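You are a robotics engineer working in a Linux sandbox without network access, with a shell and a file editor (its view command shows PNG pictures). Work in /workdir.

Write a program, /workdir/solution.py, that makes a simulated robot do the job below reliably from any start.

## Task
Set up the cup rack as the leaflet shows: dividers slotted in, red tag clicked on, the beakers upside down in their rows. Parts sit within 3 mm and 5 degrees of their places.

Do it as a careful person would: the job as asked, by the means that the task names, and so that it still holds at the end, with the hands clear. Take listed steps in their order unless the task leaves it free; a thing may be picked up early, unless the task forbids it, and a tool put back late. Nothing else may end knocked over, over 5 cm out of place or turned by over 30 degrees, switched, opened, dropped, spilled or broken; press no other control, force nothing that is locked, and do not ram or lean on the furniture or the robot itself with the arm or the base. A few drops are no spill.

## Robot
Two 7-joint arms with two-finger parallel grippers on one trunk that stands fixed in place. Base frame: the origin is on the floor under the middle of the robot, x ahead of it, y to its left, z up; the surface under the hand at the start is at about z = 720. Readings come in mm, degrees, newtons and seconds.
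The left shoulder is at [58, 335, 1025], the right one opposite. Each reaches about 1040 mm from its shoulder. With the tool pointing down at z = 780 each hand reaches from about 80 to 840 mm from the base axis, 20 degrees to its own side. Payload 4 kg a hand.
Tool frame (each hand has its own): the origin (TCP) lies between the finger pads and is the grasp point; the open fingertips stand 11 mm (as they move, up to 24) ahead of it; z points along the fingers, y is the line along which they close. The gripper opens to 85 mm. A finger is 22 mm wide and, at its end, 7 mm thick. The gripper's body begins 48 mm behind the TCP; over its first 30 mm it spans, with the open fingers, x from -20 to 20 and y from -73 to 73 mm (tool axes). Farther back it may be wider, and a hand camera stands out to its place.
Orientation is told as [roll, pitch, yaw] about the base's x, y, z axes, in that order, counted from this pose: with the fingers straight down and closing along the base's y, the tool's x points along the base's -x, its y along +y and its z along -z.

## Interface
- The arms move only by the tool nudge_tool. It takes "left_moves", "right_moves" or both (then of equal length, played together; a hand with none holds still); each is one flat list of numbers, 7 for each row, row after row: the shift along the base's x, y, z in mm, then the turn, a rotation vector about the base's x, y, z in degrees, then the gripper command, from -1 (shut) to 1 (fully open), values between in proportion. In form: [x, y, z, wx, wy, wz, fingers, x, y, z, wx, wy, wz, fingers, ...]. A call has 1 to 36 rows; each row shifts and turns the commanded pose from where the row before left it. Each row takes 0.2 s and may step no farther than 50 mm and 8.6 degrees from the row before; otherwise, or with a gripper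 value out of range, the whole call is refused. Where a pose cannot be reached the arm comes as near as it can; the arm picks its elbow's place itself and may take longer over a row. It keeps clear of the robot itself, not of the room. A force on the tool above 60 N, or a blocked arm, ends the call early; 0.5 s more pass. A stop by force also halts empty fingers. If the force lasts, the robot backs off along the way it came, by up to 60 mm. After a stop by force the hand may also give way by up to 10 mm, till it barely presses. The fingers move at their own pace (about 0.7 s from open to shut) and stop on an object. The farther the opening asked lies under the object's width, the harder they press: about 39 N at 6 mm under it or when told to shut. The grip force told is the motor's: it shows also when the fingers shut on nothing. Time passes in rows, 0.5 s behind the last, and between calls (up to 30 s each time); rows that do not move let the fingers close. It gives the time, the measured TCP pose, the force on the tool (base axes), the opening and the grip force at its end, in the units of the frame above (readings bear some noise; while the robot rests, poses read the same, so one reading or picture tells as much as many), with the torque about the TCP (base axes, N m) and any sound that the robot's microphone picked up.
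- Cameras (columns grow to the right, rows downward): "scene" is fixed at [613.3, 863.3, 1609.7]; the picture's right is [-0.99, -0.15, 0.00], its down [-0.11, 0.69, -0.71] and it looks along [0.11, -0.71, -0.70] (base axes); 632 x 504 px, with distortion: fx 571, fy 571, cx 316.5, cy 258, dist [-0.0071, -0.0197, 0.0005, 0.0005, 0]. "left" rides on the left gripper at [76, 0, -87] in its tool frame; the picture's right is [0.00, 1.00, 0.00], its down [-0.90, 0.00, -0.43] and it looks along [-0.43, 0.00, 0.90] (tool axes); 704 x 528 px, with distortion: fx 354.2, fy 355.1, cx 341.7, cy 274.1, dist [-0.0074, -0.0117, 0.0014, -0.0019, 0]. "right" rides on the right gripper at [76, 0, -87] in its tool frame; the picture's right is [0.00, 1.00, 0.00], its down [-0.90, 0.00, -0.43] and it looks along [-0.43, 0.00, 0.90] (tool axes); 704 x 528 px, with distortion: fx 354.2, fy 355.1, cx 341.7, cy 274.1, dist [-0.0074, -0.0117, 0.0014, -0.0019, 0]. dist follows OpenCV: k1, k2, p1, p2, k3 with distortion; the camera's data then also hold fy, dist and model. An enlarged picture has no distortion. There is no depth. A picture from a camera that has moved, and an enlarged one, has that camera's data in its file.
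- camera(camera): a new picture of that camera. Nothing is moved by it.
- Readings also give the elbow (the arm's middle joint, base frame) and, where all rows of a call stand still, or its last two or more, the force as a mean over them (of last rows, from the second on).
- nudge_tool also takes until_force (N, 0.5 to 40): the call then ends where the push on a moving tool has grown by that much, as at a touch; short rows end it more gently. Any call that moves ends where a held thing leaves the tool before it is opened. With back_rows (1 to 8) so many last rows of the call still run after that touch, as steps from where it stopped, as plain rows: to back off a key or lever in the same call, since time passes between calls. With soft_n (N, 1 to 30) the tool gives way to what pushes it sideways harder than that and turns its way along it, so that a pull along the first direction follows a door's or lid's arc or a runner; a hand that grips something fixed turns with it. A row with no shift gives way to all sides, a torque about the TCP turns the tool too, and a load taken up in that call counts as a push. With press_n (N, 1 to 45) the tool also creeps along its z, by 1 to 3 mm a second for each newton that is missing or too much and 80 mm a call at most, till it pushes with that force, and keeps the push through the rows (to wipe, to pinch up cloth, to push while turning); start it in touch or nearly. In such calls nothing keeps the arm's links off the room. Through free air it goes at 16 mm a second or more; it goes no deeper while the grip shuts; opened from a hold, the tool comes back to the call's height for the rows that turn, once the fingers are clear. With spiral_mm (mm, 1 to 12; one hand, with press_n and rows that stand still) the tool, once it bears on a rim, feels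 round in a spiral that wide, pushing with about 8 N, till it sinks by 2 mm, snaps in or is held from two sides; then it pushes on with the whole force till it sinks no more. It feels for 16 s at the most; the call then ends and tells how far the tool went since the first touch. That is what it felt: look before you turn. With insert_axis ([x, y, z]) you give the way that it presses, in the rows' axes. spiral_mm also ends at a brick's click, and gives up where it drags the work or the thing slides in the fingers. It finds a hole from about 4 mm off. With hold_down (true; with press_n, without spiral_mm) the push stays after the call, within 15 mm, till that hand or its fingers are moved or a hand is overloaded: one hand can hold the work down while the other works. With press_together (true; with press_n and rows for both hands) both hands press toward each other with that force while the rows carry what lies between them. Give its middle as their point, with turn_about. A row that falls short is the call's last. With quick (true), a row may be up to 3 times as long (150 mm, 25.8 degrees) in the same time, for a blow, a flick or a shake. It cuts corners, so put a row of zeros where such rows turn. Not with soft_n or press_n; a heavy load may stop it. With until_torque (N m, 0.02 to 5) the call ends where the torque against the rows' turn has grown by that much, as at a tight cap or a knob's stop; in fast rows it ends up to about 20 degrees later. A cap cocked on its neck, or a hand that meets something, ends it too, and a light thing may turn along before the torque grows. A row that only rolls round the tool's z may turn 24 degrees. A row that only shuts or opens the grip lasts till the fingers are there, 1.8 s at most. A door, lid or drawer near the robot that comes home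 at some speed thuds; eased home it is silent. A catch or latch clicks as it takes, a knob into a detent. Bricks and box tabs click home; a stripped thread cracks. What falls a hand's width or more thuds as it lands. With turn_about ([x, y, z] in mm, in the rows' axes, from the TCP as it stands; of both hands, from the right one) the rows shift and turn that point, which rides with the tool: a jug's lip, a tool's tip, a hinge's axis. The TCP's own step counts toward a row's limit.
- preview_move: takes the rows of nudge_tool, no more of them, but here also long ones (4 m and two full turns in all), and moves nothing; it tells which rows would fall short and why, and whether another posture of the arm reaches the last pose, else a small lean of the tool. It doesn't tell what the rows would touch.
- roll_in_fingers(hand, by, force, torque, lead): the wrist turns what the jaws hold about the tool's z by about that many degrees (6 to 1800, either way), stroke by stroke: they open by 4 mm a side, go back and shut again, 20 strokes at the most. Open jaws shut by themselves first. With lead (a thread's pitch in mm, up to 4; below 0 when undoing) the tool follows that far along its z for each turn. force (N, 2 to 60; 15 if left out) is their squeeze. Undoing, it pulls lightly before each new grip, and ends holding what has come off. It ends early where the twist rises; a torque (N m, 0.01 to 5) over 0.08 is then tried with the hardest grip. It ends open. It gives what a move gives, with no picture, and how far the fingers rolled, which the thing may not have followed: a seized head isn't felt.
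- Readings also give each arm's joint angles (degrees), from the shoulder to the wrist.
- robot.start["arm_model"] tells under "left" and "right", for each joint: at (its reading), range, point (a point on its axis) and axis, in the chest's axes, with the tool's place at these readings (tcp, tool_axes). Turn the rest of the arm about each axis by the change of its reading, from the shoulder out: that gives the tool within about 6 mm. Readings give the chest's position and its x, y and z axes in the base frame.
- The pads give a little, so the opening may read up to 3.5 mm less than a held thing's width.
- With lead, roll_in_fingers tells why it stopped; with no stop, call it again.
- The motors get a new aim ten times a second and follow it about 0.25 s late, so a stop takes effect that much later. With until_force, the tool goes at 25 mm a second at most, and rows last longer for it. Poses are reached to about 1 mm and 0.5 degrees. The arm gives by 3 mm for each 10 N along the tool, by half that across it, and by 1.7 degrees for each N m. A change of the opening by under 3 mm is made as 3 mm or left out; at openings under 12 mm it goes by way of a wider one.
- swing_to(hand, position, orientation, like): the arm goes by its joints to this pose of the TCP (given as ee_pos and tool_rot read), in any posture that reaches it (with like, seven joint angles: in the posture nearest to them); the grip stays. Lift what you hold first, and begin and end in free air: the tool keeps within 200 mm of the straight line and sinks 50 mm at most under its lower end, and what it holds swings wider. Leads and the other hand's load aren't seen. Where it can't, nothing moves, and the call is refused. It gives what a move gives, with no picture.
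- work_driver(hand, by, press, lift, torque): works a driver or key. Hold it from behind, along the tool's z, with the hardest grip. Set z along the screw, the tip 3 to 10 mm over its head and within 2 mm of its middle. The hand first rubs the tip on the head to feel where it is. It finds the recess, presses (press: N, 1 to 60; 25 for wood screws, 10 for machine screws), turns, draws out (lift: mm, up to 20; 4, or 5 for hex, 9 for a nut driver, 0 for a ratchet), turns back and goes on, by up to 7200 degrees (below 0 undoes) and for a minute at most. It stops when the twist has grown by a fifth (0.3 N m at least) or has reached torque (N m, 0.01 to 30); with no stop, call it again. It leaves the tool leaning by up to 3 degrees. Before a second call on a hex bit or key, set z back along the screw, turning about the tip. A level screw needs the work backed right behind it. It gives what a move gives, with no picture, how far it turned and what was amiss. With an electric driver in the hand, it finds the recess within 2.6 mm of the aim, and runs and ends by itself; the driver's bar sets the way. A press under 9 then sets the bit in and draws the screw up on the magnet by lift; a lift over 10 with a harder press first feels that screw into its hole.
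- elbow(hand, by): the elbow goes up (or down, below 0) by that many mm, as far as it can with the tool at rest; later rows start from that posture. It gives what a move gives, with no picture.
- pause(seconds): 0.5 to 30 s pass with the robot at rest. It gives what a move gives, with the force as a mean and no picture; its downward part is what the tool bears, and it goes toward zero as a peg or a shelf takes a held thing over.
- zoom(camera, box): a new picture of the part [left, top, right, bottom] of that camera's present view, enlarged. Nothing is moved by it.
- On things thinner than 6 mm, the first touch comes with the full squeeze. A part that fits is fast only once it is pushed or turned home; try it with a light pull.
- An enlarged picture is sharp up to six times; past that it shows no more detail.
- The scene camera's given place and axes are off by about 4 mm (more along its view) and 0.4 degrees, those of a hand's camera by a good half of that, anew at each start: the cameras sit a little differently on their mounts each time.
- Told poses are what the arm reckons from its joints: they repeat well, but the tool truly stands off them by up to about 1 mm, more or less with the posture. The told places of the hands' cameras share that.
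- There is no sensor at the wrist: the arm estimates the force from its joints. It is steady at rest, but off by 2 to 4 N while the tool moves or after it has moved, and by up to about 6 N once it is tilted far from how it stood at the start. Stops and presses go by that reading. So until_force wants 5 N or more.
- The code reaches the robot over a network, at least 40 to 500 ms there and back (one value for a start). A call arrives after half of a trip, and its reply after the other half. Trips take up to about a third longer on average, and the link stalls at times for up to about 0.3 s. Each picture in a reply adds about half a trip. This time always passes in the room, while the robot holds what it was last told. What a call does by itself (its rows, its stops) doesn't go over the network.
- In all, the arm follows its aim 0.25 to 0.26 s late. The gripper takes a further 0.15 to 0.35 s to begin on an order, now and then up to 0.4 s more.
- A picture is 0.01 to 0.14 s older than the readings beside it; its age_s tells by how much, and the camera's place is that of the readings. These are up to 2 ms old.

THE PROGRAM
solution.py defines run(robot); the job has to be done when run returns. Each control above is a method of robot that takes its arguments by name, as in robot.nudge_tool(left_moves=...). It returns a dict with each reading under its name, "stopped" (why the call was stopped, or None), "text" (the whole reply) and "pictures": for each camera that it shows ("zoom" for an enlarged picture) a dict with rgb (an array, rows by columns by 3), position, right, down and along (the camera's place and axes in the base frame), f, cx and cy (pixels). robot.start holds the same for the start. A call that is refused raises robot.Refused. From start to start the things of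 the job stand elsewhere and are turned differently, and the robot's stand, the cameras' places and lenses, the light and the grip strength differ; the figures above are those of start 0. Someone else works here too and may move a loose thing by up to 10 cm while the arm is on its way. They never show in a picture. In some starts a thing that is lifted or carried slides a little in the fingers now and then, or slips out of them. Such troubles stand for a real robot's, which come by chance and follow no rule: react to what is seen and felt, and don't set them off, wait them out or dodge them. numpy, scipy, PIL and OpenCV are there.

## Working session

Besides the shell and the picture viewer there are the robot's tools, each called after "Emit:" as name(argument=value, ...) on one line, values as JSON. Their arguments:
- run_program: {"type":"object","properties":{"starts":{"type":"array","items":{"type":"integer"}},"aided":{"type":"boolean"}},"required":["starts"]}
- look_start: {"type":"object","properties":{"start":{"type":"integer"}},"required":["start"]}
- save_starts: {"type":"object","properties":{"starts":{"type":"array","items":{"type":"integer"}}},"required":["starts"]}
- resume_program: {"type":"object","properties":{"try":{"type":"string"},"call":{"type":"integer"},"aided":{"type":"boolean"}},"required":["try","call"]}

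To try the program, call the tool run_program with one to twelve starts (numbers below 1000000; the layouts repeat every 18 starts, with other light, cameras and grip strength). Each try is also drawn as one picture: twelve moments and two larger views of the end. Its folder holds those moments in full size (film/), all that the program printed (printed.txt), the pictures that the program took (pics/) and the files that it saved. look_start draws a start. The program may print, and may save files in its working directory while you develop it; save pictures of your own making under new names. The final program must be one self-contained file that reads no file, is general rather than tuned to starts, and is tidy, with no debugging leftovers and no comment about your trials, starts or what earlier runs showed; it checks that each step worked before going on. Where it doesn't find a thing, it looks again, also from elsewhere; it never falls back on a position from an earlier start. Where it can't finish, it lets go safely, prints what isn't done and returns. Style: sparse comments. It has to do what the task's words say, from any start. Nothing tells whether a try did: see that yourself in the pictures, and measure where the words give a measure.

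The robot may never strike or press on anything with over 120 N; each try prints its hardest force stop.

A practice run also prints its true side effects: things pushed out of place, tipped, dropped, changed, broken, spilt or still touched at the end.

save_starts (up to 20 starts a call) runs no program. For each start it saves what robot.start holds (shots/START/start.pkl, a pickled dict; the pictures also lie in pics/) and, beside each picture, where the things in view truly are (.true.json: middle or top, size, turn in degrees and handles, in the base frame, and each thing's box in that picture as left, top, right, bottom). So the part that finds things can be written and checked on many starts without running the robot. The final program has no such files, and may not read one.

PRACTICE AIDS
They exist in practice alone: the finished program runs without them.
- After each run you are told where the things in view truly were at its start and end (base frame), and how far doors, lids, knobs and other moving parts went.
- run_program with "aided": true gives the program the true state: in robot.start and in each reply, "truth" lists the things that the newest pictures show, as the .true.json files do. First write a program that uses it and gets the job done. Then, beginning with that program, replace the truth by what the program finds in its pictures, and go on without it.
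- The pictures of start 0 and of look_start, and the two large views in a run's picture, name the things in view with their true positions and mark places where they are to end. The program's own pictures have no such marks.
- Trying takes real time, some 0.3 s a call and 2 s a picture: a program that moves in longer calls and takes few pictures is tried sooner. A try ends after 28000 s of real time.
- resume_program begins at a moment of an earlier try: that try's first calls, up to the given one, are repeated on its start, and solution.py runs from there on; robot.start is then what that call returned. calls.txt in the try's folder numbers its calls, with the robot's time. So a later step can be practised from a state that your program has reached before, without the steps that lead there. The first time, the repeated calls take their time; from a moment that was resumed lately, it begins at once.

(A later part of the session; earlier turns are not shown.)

```bash
cd /workdir; wc -l dev/src/*.py; cat dev/src/a_geom.py dev/src/b_model.py
```

```text
   137 dev/src/a_geom.py
   263 dev/src/b_model.py
   186 dev/src/c_view.py
   372 dev/src/d_find.py
   216 dev/src/e_plan.py
   164 dev/src/f_body.py
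   212 dev/src/g_survey.py
   259 dev/src/h_grasp.py
   524 dev/src/i_job.py
  2333 total
"""Sets up the cup rack as its leaflet shows: dividers, red tag, then the beakers row by row.

Poses are 4x4 matrices in the base frame; lengths are in mm and angles in degrees.
"""
import functools
import itertools
from dataclasses import dataclass, replace

import cv2
import numpy as np
from scipy import ndimage
from scipy.spatial import ConvexHull
from scipy.spatial.transform import Rotation

TABLE = 720.0
SIDES = ("left", "right")
X, Y, Z = np.eye(3)
np.set_printoptions(suppress=True, precision=1, linewidth=250)  #DBG
def log(*a): print(*a, flush=True, file=open('log.txt', 'a'))  #DBG
def keep(body, view): view.n = body.calls; return view  #DBG
def sounds(reply): return " ".join(l for l in reply["text"].splitlines() if "sound" in l.lower() or "heard" in l.lower())  #DBG
def show(p): return f"{p[:3, 3].round(2).tolist()} ypr {Rotation.from_matrix(p[:3, :3]).as_euler('ZYX', degrees=True).round(2).tolist()}"  #DBG


# ---------------------------------------------------------------- geometry

def frame(place=(0, 0, 0), turn=(0, 0, 0)):
    pose = np.eye(4)
    pose[:3, :3] = cv2.Rodrigues(np.radians(np.asarray(turn, float)))[0]
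    pose[:3, 3] = place
    return pose


def apply(pose, points):
    return np.asarray(points, float) @ pose[:3, :3].T + pose[:3, 3]


def local(pose, points):
    return (np.asarray(points, float) - pose[:3, 3]) @ pose[:3, :3]


def inverse(pose):
    return np.linalg.inv(pose)


def raised(pose, height):
    return frame(height * Z) @ pose


def placed_at(pose, place):
    return frame(np.asarray(place) - pose[:3, 3]) @ pose


def pivoted(pose, point, turn):
    return frame(point, turn) @ frame(-np.asarray(point)) @ pose


def unit(v):
    return v / np.maximum(np.linalg.norm(v, axis=-1, keepdims=True), 1e-9)


def heading(v):
    return np.degrees(np.arctan2(v[1], v[0]))


def step_between(a, b):
    """Shift and rotation vector, in the base axes, that lead from pose a to pose b."""
    turn = Rotation.from_matrix(b[..., :3, :3] @ np.swapaxes(a[..., :3, :3], -1, -2))
    return b[..., :3, 3] - a[..., :3, 3], turn.as_rotvec(degrees=True)


def apart(a, b):
    return tuple(np.linalg.norm(v) for v in step_between(a, b))


def close_to(place, others, within):
    """Whether, seen from above, the place is that close to one of the others."""
    return any(np.linalg.norm((place - other)[:2]) < within for other in others)


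def grid(*ranges):
    return np.stack(np.meshgrid(*ranges, indexing="ij"), -1).reshape(-1, len(ranges))


@dataclass(eq=False)
class Solid:
    """A box, or with a taper the cone inside it."""
    pose: np.ndarray
    half: np.ndarray
    taper: float = 0.0

    def distance(self, points):
        p = local(self.pose, points)
        if self.taper:
            radius = self.half[0] - self.taper * np.clip(p[..., 2] + self.half[2], 0, 2 * self.half[2])
            d = np.stack([np.hypot(p[..., 0], p[..., 1]) - radius, abs(p[..., 2]) - self.half[2]], -1)
        else:
            d = abs(p) - self.half
        return np.linalg.norm(np.maximum(d, 0), axis=-1) + np.minimum(d.max(-1), 0)

    def entry(self, eye, rays, margin=0.0):
        """How far along each ray it begins, a cone counted as a cylinder; infinite where it is missed."""
        start, half, way = local(self.pose, eye), self.half + margin, rays @ self.pose[:3, :3] + 1e-9
        a, b = (-half - start) / way, (half - start) / way
        enter, leave = np.minimum(a, b).max(-1), np.maximum(a, b).min(-1)
        if self.taper:
            speed = (way[..., :2] ** 2).sum(-1)
            nearest = -(way[..., :2] @ start[:2]) / speed
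            chord = np.sqrt(np.maximum(nearest ** 2 + (half[0] ** 2 - start[:2] @ start[:2]) / speed, 0))
            enter, leave = np.maximum(enter, nearest - chord), np.minimum(leave, nearest + chord)
        return np.where((enter < leave) & (leave > 0), enter, np.inf)

    def skin(self, spacing):
        p = grid(*[np.linspace(-h, h, int(np.ceil(2 * h / spacing)) + 1) for h in self.half])
        p = p[(abs(p) > self.half - 1e-6).any(1)]
        if self.taper:
            radius = self.half[0] - self.taper * (p[:, 2:] + self.half[2])
            p[:, :2] *= np.minimum(1, radius / np.maximum(np.hypot(p[:, :1], p[:, 1:2]), 1e-6))
        return apply(self.pose, p)


def block(pose, xs, ys, zs):
    ends = np.array([xs, ys, zs], float)
    return Solid(pose @ frame(ends.mean(1)), abs(ends[:, 1] - ends[:, 0]) / 2)


def clearance(points, solids):
    return np.min([s.distance(points) for s in solids], axis=0)


def depths(eye, rays, solids, margin=0.0):
    return functools.reduce(np.minimum, (s.entry(eye, rays, margin) for s in solids), np.full(len(rays), np.inf))


def hidden(eye, points, solids, margin=0.0):
    return depths(eye, points - eye, solids, margin) < 0.995


# ---------------------------------------------------------------- the things

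# The rack's frame lies under its middle: x along the rows, y from the tag's side to the back.
RACK_HALF, RACK_WALL, RACK_FLOOR, RACK_RIM = np.array([142.5, 108.0]), 6.0, 8.0, 54.0
MESH = (RACK_HALF - RACK_WALL) / [12, 9]
PITCH = 69.0
TONGUE = np.array([100.0, -117.0])
LEDGE, LEDGE_TOP, TONGUE_TOP = np.array([100.0, -116.5]), 34.0, 49.0
TRAY_HALF, TRAY_FLOOR, TRAY_RIM = np.array([147.5, 112.5]), 6.0, 17.0
RING = (15.5, 18.7)
ROWS = ("brown", "green", "white")
DIVIDERS = ("long", "short")
# A part's frame lies in its middle, with z up as it sits in the rack.
HALF = {"long": (135.5, 1.5, 21), "short": (101, 1.5, 21), "tag": (15, 6, 15), **dict.fromkeys(ROWS, (28, 28, 37))}
TAPER = 0.085
FLIP = np.diag([1.0, -1.0, -1.0, 1.0])
NOTCHES = {"long": grid((-PITCH, 0, PITCH), [0], [12]), "short": grid((-PITCH / 2, PITCH / 2), [0], [-12])}


def ring(count):
    angle = np.linspace(0, 2 * np.pi, count, endpoint=False)
    return np.c_[np.cos(angle), np.sin(angle), 0 * angle]


@functools.cache
def corners(kind):
    half = np.array(HALF[kind], float)
    if kind in ROWS:
        return np.vstack([ring(24) * (half[0] - TAPER * (z + half[2])) + z * Z for z in (-half[2], half[2] - 1)])
    signs = grid((-1, 1), (-1, 1), (-1, 1))
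    if kind in DIVIDERS:
        return np.vstack([signs * (half - 3 * axis) for axis in (X, Z)])
    rounding = np.where(signs[:, 2:] > 0, 0.9, 0.4)
    return np.vstack([signs * (half - rounding * (1 - axis)) for axis in (X, Y, Z)])


@functools.cache
def surface(kind, count):
    """Points spread evenly over a part, and their normals."""
    hull = ConvexHull(corners(kind))
    a, b, c = hull.points[hull.simplices].transpose(1, 0, 2)
    areas = np.cumsum(np.linalg.norm(np.cross(b - a, c - a), axis=1))
    k = np.searchsorted(areas, (np.arange(count) + 0.5) / count * areas[-1])
    u, v = np.sort(np.arange(count)[:, None] * [0.7549, 0.5698] % 1).T[..., None]
    return u * a[k] + (v - u) * b[k] + (1 - v) * c[k], hull.equations[k, :3]


@dataclass(eq=False)
class Part:
    """A stray is a part that doesn't stand or lie as it did at first."""
    kind: str
    pose: np.ndarray
    stray: bool = False

    @property
    def half(self):
        return np.array(HALF[self.kind], float)

    @property
    def place(self):
        return self.pose[:3, 3]

    def solid(self, pose=None):
        return Solid(self.pose if pose is None else pose, self.half, TAPER if self.kind in ROWS else 0.0)

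    def freedom(self, play):
        """Shifts along and turns about its axes that move its ends by about `play`."""
        return np.r_[np.full(3, play), np.degrees(play / np.sqrt((self.half ** 2).sum() - self.half ** 2))]

    def outskirts(self, pose=None):
        return apply(self.pose if pose is None else pose, corners(self.kind))


@dataclass(eq=False)
class Seat:
    """Where a part belongs, in the rack's frame."""
    name: str
    kind: str
    pose: np.ndarray
    filled: bool = False


def seats():
    level = RACK_FLOOR + 21
    for name, row in (("back", 0.5), ("front", -0.5)):
        yield Seat(f"{name} long divider", "long", frame((0, row * PITCH, level)))
    for name, column in (("right", 1), ("middle", 0), ("left", -1)):
        yield Seat(f"{name} short divider", "short", frame((column * PITCH, 0, level), 90 * Z))
    yield Seat("red tag", "tag", frame((*TONGUE, LEDGE_TOP + 15)))
    for row, colour in enumerate(ROWS):
        for column in range(4):
            place = ((column - 1.5) * PITCH, (1 - row) * PITCH, RACK_FLOOR + 37)
            yield Seat(f"{colour} beaker {column + 1}", colour, frame(place))


def rim_solids(pose, half, wall, height):
    (a, b), (c, d) = half, half - wall
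    spans = [((-a, a), (k * d, k * b)) for k in (-1, 1)] + [((k * c, k * a), (-b, b)) for k in (-1, 1)]
    return [block(pose, xs, ys, (0, height)) for xs, ys in spans]


def rack_solids(pose):
    return rim_solids(pose, RACK_HALF, RACK_WALL, RACK_RIM) + [
        block(pose, *(LEDGE[:, None] + [[-18, 18], [-8.5, 8.5]]), (LEDGE_TOP - 4, LEDGE_TOP)),
        block(pose, *(TONGUE[:, None] + [[-11, 11], [-2, 2]]), (LEDGE_TOP, TONGUE_TOP)),
        block(pose, (-RACK_HALF[0], RACK_HALF[0]), (-RACK_HALF[1], RACK_HALF[1]), (0, RACK_FLOOR))]


def tray_solids(pose):
    return rim_solids(pose, TRAY_HALF, 4.0, TRAY_RIM) + [Solid(raised(pose, 3), np.r_[TRAY_HALF, 3])]


def clip_solids(divider):
    return [block(divider, (x - 8, x + 8), (-5.5, 5.5), (-21, -7)) for x in (-65, 65)]


# ---------------------------------------------------------------- the robot's shape and kinematics

CAMERA = np.array([76.0, 0.0, -87.0])
CAMERA_LEAN = 25.5
WRIST = 309.5
FULL_OPENING = 85.0
TOOL_DOWN = np.diag([-1.0, 1.0, -1.0])


def tool_pose(place, towards, tilt):
    """The tool with its camera on the side `towards` and its fingers leaning that way by `tilt`."""
    return frame(place, towards * Z) @ frame(turn=-tilt * Y) @ frame(turn=180 * X)


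def fingertip(opening):
    return float(np.interp(opening, [25, 40, 55, 70, 85], [24.5, 23, 20.5, 16.5, 11]))


def jaw_solids(pose, opening):
    w, tip = opening / 2, fingertip(opening)
    solids = [block(pose, (-20, 20), (-40, 40), (-92, -48))]
    for k in (-1, 1):
        solids += [block(pose, (-11, 11), (k * w, k * (w + 7)), (tip - 38, tip)),
                   block(pose, (-11, 11), (k * (w + 7), k * (w + 13)), (tip - 40, tip - 6)),
                   block(pose, (-15, 15), (k * w, k * (w + 32)), (tip - 60, tip - 42)),
                   block(pose, (-19, 19), (k * w / 2, k * (64 + w / 4)), (-92, tip - 60))]
    return solids


def hand_solids(pose, opening):
    return jaw_solids(pose, opening) + [
        block(pose, (-38, 38), (-38, 38), (-200, -92)), block(pose, (-55, -28), (-18, 18), (-123, -82)),
        block(pose, (64, 102), (-20, 20), (-118, -82)), block(pose, (38, 83), (-50, 50), (-178, -130))]


HAND_BEADS = np.array([[0, 0, 0, 26], [0, 40, -55, 36], [0, -40, -55, 36], [0, 0, -120, 52], [82, 0, -100, 27],
                       [58, 25, -155, 33], [58, -25, -155, 33], [0, 0, -185, 42], [0, 0, -245, 44]], float)
UPPER_ARM, FOREARM = np.array([0.35, 0.6, 0.8, 1.0]), np.array([0.25, 0.5, 0.75, 1.0])
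BEAD_RADII = np.r_[np.full(4, 50.0), np.full(4, 47.0), HAND_BEADS[:, 3]]
TRUNK = [block(np.eye(4), (-80, 30), (-50, 50), (0, 1700)), block(np.eye(4), (-80, 80), (-90, 90), (1400, 1600)),
         block(np.eye(4), (-100, 180), (-470, 470), (0, 745))]


class Arm:
    """One arm's kinematics, for many postures at once, and its latest readings."""

    def __init__(self, side, start):
        model, chest = start["arm_model"][side], np.array(start["chest position"], float)
        self.side = side
        self.zero, self.limits = np.array(model["at"], float), np.array(model["range"], float)
        self.pivots, self.axes = np.array(model["point"]) + chest, unit(np.array(model["axis"], float))
        self.tool = frame(np.array(model["tcp"]) + chest)
        self.tool[:3, :3] = Rotation.from_matrix(np.array(model["tool_axes"]).T).as_matrix()
        self.shoulder = self.pivots[1]
        self.lens, self.camera_error, self.camera_errors = None, np.zeros(3), []
        self.hanging = 0.0
        self.read(start)
        self.aim, self.opening = self.pose, self.width

    def read(self, reply):
        if f"{self.side}_ee_pos" in reply:
            self.pose = frame(reply[f"{self.side}_ee_pos"])
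            self.pose[:3, :3] = Rotation.from_euler("xyz", reply[f"{self.side}_tool_rot"], degrees=True).as_matrix() @ TOOL_DOWN
            self.joints = np.array(reply[f"{self.side}_joint angles"], float)
            self.width = reply[f"{self.side}_gripper_width"]
            self.force = np.array(reply[f"{self.side}_ft_force"], float)

    def chain(self, joints):
        """Tool poses, joint points and joint axes for rows of joint angles."""
        angle = np.radians(joints - self.zero)[..., None, None]
        turn, shift = np.tile(np.eye(3), (len(joints), 1, 1)), np.zeros((len(joints), 3))
        points, axes = [], []
        for i, (pivot, axis) in enumerate(zip(self.pivots, self.axes)):
            points.append(turn @ pivot + shift)
            axes.append(turn @ axis)
            cross = np.cross(np.eye(3), axis)
            turn = turn @ (np.eye(3) + np.sin(angle[:, i]) * cross + (1 - np.cos(angle[:, i])) * cross @ cross)
            shift = points[-1] - turn @ pivot
        pose = np.tile(np.eye(4), (len(joints), 1, 1))
        pose[:, :3, :3], pose[:, :3, 3] = turn @ self.tool[:3, :3], turn @ self.tool[:3, 3] + shift
        return pose, np.stack(points, 1), np.stack(axes, 1)

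    def solve(self, joints, goals, rounds):
        """Least joint motion towards the goals, as the arm itself moves; gives the joints and what is left."""
        for _ in range(rounds):
            pose, points, axes = self.chain(joints)
            shift, turn = step_between(pose, goals)
            miss = np.c_[shift, 300 * np.radians(turn)]
            jacobian = np.concatenate([np.cross(axes, pose[:, None, :3, 3] - points), 300 * axes], 2)
            normal = jacobian.transpose(0, 2, 1) @ jacobian + 100 * np.eye(6)
            move = np.degrees(jacobian @ np.linalg.solve(normal, miss[..., None]))[..., 0]
            joints = joints + move / np.maximum(1, abs(move).max(1, keepdims=True) / 20)
        return joints, np.linalg.norm(miss, axis=1)

    def trace(self, joints, paths):
        """Joint angles along straight runs between the poses of each path, and whether it stays in reach."""
        track, reached = [joints], np.ones(len(joints), bool)
        for k in range(paths.shape[1] - 1):
            shift, turn = step_between(paths[:, k], paths[:, k + 1])
            count = int(max(np.linalg.norm(shift, axis=1).max() / 35, np.linalg.norm(turn, axis=1).max() / 10)) + 1
            for t in np.arange(1, count + 1) / count:
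                goals = paths[:, k].copy()
                goals[:, :3, 3] += t * shift
                goals[:, :3, :3] = Rotation.from_rotvec(t * turn, degrees=True).as_matrix() @ goals[:, :3, :3]
                joints, miss = self.solve(joints, goals, 3)
                reached &= miss < 3
                track.append(joints)
        return np.stack(track, 1), reached

    def postures(self, goals):
        """Several postures for each goal: (goals, postures, joints) and which of them reach it."""
        seeds = np.array([[0, 40, swivel, 70, roll, bend, 0] for swivel in (-60, -25, 0, 25, 60)
                          for roll, bend in ((0, 45), (90, 45), (-90, 45), (0, -30))], float)
        joints, goals = np.tile(seeds, (len(goals), 1)), np.repeat(goals, len(seeds), 0)
        _, points, _ = self.chain(joints)
        wanted = goals[:, :3, 3] - WRIST * goals[:, :3, 2] - self.shoulder
        joints[:, 0] = (heading(wanted.T) - heading((points[:, 5] - self.shoulder).T)) * self.axes[0, 2]
        joints, miss = self.solve(joints, goals, 25)
        return ((joints + 180) % 360 - 180).reshape(-1, len(seeds), 7), miss.reshape(-1, len(seeds)) < 1

    def slack(self, joints):
        """Degrees to the nearest end of a joint's range."""
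        return np.minimum(joints - self.limits[:, 0], self.limits[:, 1] - joints).min(-1)

    def beads(self, joints):
        """Middles of the balls that stand for the arm, for rows of joint angles."""
        pose, points, _ = self.chain(np.atleast_2d(joints))
        shoulder, elbow, wrist = (points[:, None, i] for i in (1, 3, 5))
        hand = HAND_BEADS[:, :3] @ pose[:, :3, :3].transpose(0, 2, 1) + pose[:, None, :3, 3]
        return np.concatenate([shoulder + (elbow - shoulder) * UPPER_ARM[:, None],
                               elbow + (wrist - elbow) * FOREARM[:, None], hand], 1)

    @property
    def now(self):
        return self.beads(self.joints)

    def solids(self):
        links = [Solid(frame(p), np.full(3, 0.9 * r)) for p, r in zip(self.now[0], BEAD_RADII)]
        return hand_solids(self.pose, self.width) + links[:8] + links[-2:]


def bead_gaps(a, b):
    """Gaps between each ball of one track and the nearest ball of another."""
    d = np.linalg.norm(a[:, :, None] - b.reshape(-1, 3), axis=-1) - np.tile(BEAD_RADII, len(b))
    return d.min(-1) - BEAD_RADII
```

```bash
cd /workdir; cat dev/src/c_view.py
```

```text
# ---------------------------------------------------------------- pictures

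class View:
    """A picture with its camera."""

    def __init__(self, picture, shift=0.0, screens=()):
        self.rgb = np.asarray(picture["rgb"], np.float32)[..., :3]
        self.eye = np.asarray(picture["position"], float) + shift
        u, _, v = np.linalg.svd(np.array([picture[k] for k in ("right", "down", "along")], float).T)
        self.axes = u @ v
        self.focal = np.array([picture["f"], picture.get("fy", picture["f"])], float)
        self.middle = np.array([picture["cx"], picture["cy"]], float)
        self.dist = np.array(picture.get("dist", np.zeros(5)), float)
        self.size = np.array(self.rgb.shape[1::-1])
        self.screens = list(screens)
        self.layers = {}

    def shift(self, by):
        self.eye, self.axes = apply(by, self.eye), by[:3, :3] @ self.axes

    def project(self, points):
        c = (np.asarray(points, float) - self.eye) @ self.axes
        x, y = np.moveaxis(np.clip(c[..., :2] / np.maximum(c[..., 2:], 1.0), -1.6, 1.6), -1, 0)
        k1, k2, p1, p2 = self.dist[:4]
        r = x * x + y * y
        g = 1 + k1 * r + k2 * r * r
        bent = [x * g + 2 * p1 * x * y + p2 * (r + 2 * x * x), y * g + p1 * (r + 2 * y * y) + 2 * p2 * x * y]
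        return np.stack(bent, -1) * self.focal + self.middle

    def rays(self, pixels):
        xy = ((np.asarray(pixels, float) - self.middle) / self.focal).reshape(-1, 1, 2)
        xy = cv2.undistortPoints(xy, np.eye(3), self.dist).reshape(-1, 2)
        return np.c_[xy, np.ones(len(xy))] @ self.axes.T

    def on_level(self, pixels, z):
        rays = self.rays(pixels)
        return self.eye + rays * (z - self.eye[2]) / np.minimum(rays[:, 2:], -0.05)

    def scale(self, points):
        """Pixels per mm at these points."""
        return self.focal[0] / np.maximum((np.asarray(points) - self.eye) @ self.axes[:, 2], 1.0)

    def shows(self, points, screens=(), margin=1.0):
        uv = self.project(points)
        inside = ((uv > 3) & (uv < self.size - 4)).all(-1)
        return inside & ~hidden(self.eye, points, self.screens + list(screens), margin)

    def layer(self, name):
        if name not in self.layers:
            r, g, b = np.moveaxis(cv2.GaussianBlur(self.rgb, (0, 0), 0.7), -1, 0)
            self.layers[name] = LAYERS[name](r, g, b).astype(np.float32)
        return self.layers[name]

    def read(self, name, pixels):
        uv = np.moveaxis(np.asarray(pixels), -1, 0)
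        return ndimage.map_coordinates(self.layer(name), uv[::-1], order=1, mode="nearest")

    def flat(self, name, pose, half, step):
        """The layer as it lies in the pose's xy plane: index 0 runs along its x, index 1 along its y."""
        xs, ys = (np.arange(-h, h + step / 2, step) for h in half)
        points = apply(pose, grid(xs, ys, [0.0])).reshape(len(xs), len(ys), 3)
        uv = self.project(points).astype(np.float32)
        return cv2.remap(self.layer(name), uv[..., 0], uv[..., 1], cv2.INTER_LINEAR), points


def whiteness(r, g, b):
    """1 where it is lighter than the table, 0 where dark or coloured, and a half where it may be either."""
    least, most = np.minimum(np.minimum(r, g), b), np.maximum(np.maximum(r, g), b)
    plain = least > 0.68 * most
    table = np.median(g[plain & (g > 85)])
    return plain * (0.5 * (g > 0.6 * table) + 0.5 * (g > 1.2 * table))


LAYERS = {
    "light": lambda r, g, b: (r + g + b) / 3,
    "r": lambda r, g, b: r,
    "b": lambda r, g, b: b,
    "log": lambda r, g, b: 60 * np.log((r + g + b) / 3 + 12),
    "blue": lambda r, g, b: b - r,
    "red": lambda r, g, b: 200 * (r - g) / (r + g + 30),
    "green": lambda r, g, b: 200 * (g - r) / (r + g + 30),
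    "brown ring": lambda r, g, b: g,
    "green ring": lambda r, g, b: r,
    "white ring": lambda r, g, b: 255 * (r - b) / (r + 10),
    "is blue": lambda r, g, b: (b - r > 0.22 * (b + r) + 8) & (b > 1.15 * g),
    "is red": lambda r, g, b: (r - g > 0.13 * (r + g) + 12) & (g - b < 0.21 * (r - b)),
    "is green": lambda r, g, b: (g > 1.2 * r + 5) & (g > 1.15 * b + 5),
    "is brown": lambda r, g, b: (r > 1.3 * g + 3) & (g - b > 0.15 * (r - b)),
    "is white": whiteness,
}
# For each kind of part, the layer that tells its colour and the one that falls off at its outline.
COLOUR = {**dict.fromkeys(DIVIDERS, "is blue"), "tag": "is red", **{colour: f"is {colour}" for colour in ROWS}}
OUTLINE = {**dict.fromkeys(DIVIDERS, "blue"), "tag": "red", "brown": "red", "green": "green", "white": "log"}


@dataclass
class Edges:
    """Points of a model with the direction of the edge there and the side where the layer falls off."""
    points: np.ndarray
    along: np.ndarray
    out: np.ndarray
    layer: str
    contrast: float
    weight: float = 1.0

    def only(self, mask):
        return Edges(self.points[mask], self.along[mask], self.out[mask], self.layer, self.contrast, self.weight)


def edge_lines(lines, spacing, layer, contrast, weight=1.0):
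    rows = []
    for a, b, out in lines:
        a, b = np.array(a, float), np.array(b, float)
        n = int(np.clip(round(np.linalg.norm(b - a) / spacing), 1, 72))
        rows += [(a + (b - a) * (i + 0.5) / n, unit(b - a), out) for i in range(n)]
    return Edges(*np.array(rows, float).reshape(-1, 3, 3).transpose(1, 0, 2), layer, contrast, weight)


def snap(view, edges, pose, reach):
    """Image normals of the edges, how far along them the picture's edges lie, and which were found."""
    points = apply(pose, edges.points)
    uv = view.project(points)
    tangent = unit(view.project(points + 0.1 * edges.along @ pose[:3, :3].T) - uv)
    normal = tangent[:, ::-1] * [1, -1]
    normal *= np.sign(((view.project(points + 0.1 * edges.out @ pose[:3, :3].T) - uv) * normal).sum(1))[:, None]
    limit = np.maximum(reach * view.scale(points), 2.0)
    ticks = np.arange(-np.ceil(limit.max()) - 1, np.ceil(limit.max()) + 1.1, 0.5)
    line = uv[:, None] + ticks[:, None] * normal[:, None]
    profile = np.mean([view.read(edges.layer, line + k * tangent[:, None]) for k in (-1.5, 0, 1.5)], axis=0)
    fall = -ndimage.gaussian_filter1d(profile, 1.6, axis=1, order=1, mode="nearest") * 2
    near = np.abs(ticks) / limit[:, None]
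    best = np.argmax(np.where(near <= 1, fall * (1 - 0.4 * near ** 2), -np.inf), axis=1)
    best = np.clip(best, 1, len(ticks) - 2)
    before, peak, after = (fall[np.arange(len(best)), best + k] for k in (-1, 0, 1))
    offset = ticks[best] + 0.5 * np.clip((after - before) / (2 * (2 * peak - before - after) + 1e-6), -1, 1)
    return normal, offset, (peak > edges.contrast) & (peak >= np.maximum(before, after) * 0.97)


def fit(sight, pose, freedom, reaches, level=False, slack=0.0):
    """Moves a model onto the edges in one or more views.

    sight(pose) lists (view, edges); freedom is the expected error along and about the pose's own axes,
    or with `level` the base's; each view may be off by about `slack` on its own.
    Gives the new pose and the share of the edge points that bear it out.
    """
    axes, start, share = inverse(placed_at(pose, (0, 0, 0))) if level else np.eye(4), pose, 0.0
    for reach in reaches:
        rows, misses, spreads, weights, total, seen = [], [], [], [], 0, sight(pose)
        for view, edges in seen:
            if not len(edges.points):
                continue
            own = np.eye(len(seen))[[v for v, _ in seen].index(view)]
            normal, offset, found = snap(view, edges, pose, reach)
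            points = apply(pose, edges.points)
            uv, scale = view.project(points), view.scale(points)
            moved = [view.project(apply(pose @ axes @ frame(*np.split(0.01 * e, 2)) @ axes.T, edges.points)) for e in np.eye(6)]
            slopes = np.stack([((m - uv) * normal).sum(1) * 100 for m in moved], 1)
            rows.append(np.c_[slopes, np.kron(own, normal * scale[:, None])][found])
            misses.append(offset[found])
            spreads.append(np.maximum(0.3 * reach * scale, 0.7)[found])
            weights.append(np.full(found.sum(), edges.weight))
            total += len(points)
        if not sum(map(len, misses)):
            return pose, 0.0
        rows, misses, spreads, weights = map(np.concatenate, (rows, misses, spreads, weights))
        prior = np.maximum(np.r_[freedom, np.full(2 * len(seen), slack)], 1e-3) ** -2
        drift = np.concatenate([*step_between(np.eye(4), axes.T @ inverse(start) @ pose @ axes), np.zeros(2 * len(seen))])
        move = 0 * drift
        for widen in (3, 2, 1, 1, 1):
            w = weights / spreads ** 2 / (1 + ((misses - rows @ move) / (widen * spreads)) ** 2) ** 2
            move = np.linalg.solve(rows.T * w @ rows + np.diag(prior), rows.T * w @ misses - prior * drift)
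        pose = pose @ axes @ frame(move[:3], move[3:6]) @ axes.T
        share = (abs(misses - rows @ move) < 2 * spreads).sum() / total
    return pose, share


def fit_from_afar(fit_from, pose, spread, enough):
    """The fit from a pose or, if too few edges bear that out, the best one from many starts around it."""
    best = fit_from(pose)
    if best[1] < enough:
        offsets = np.random.default_rng(0).uniform(-1, 1, (40, 6)) * spread
        other = max((fit_from(pose @ frame(e[:3], e[3:])) for e in offsets), key=lambda f: f[1])
        best = other if other[1] > best[1] + 0.08 else best
    return best
```

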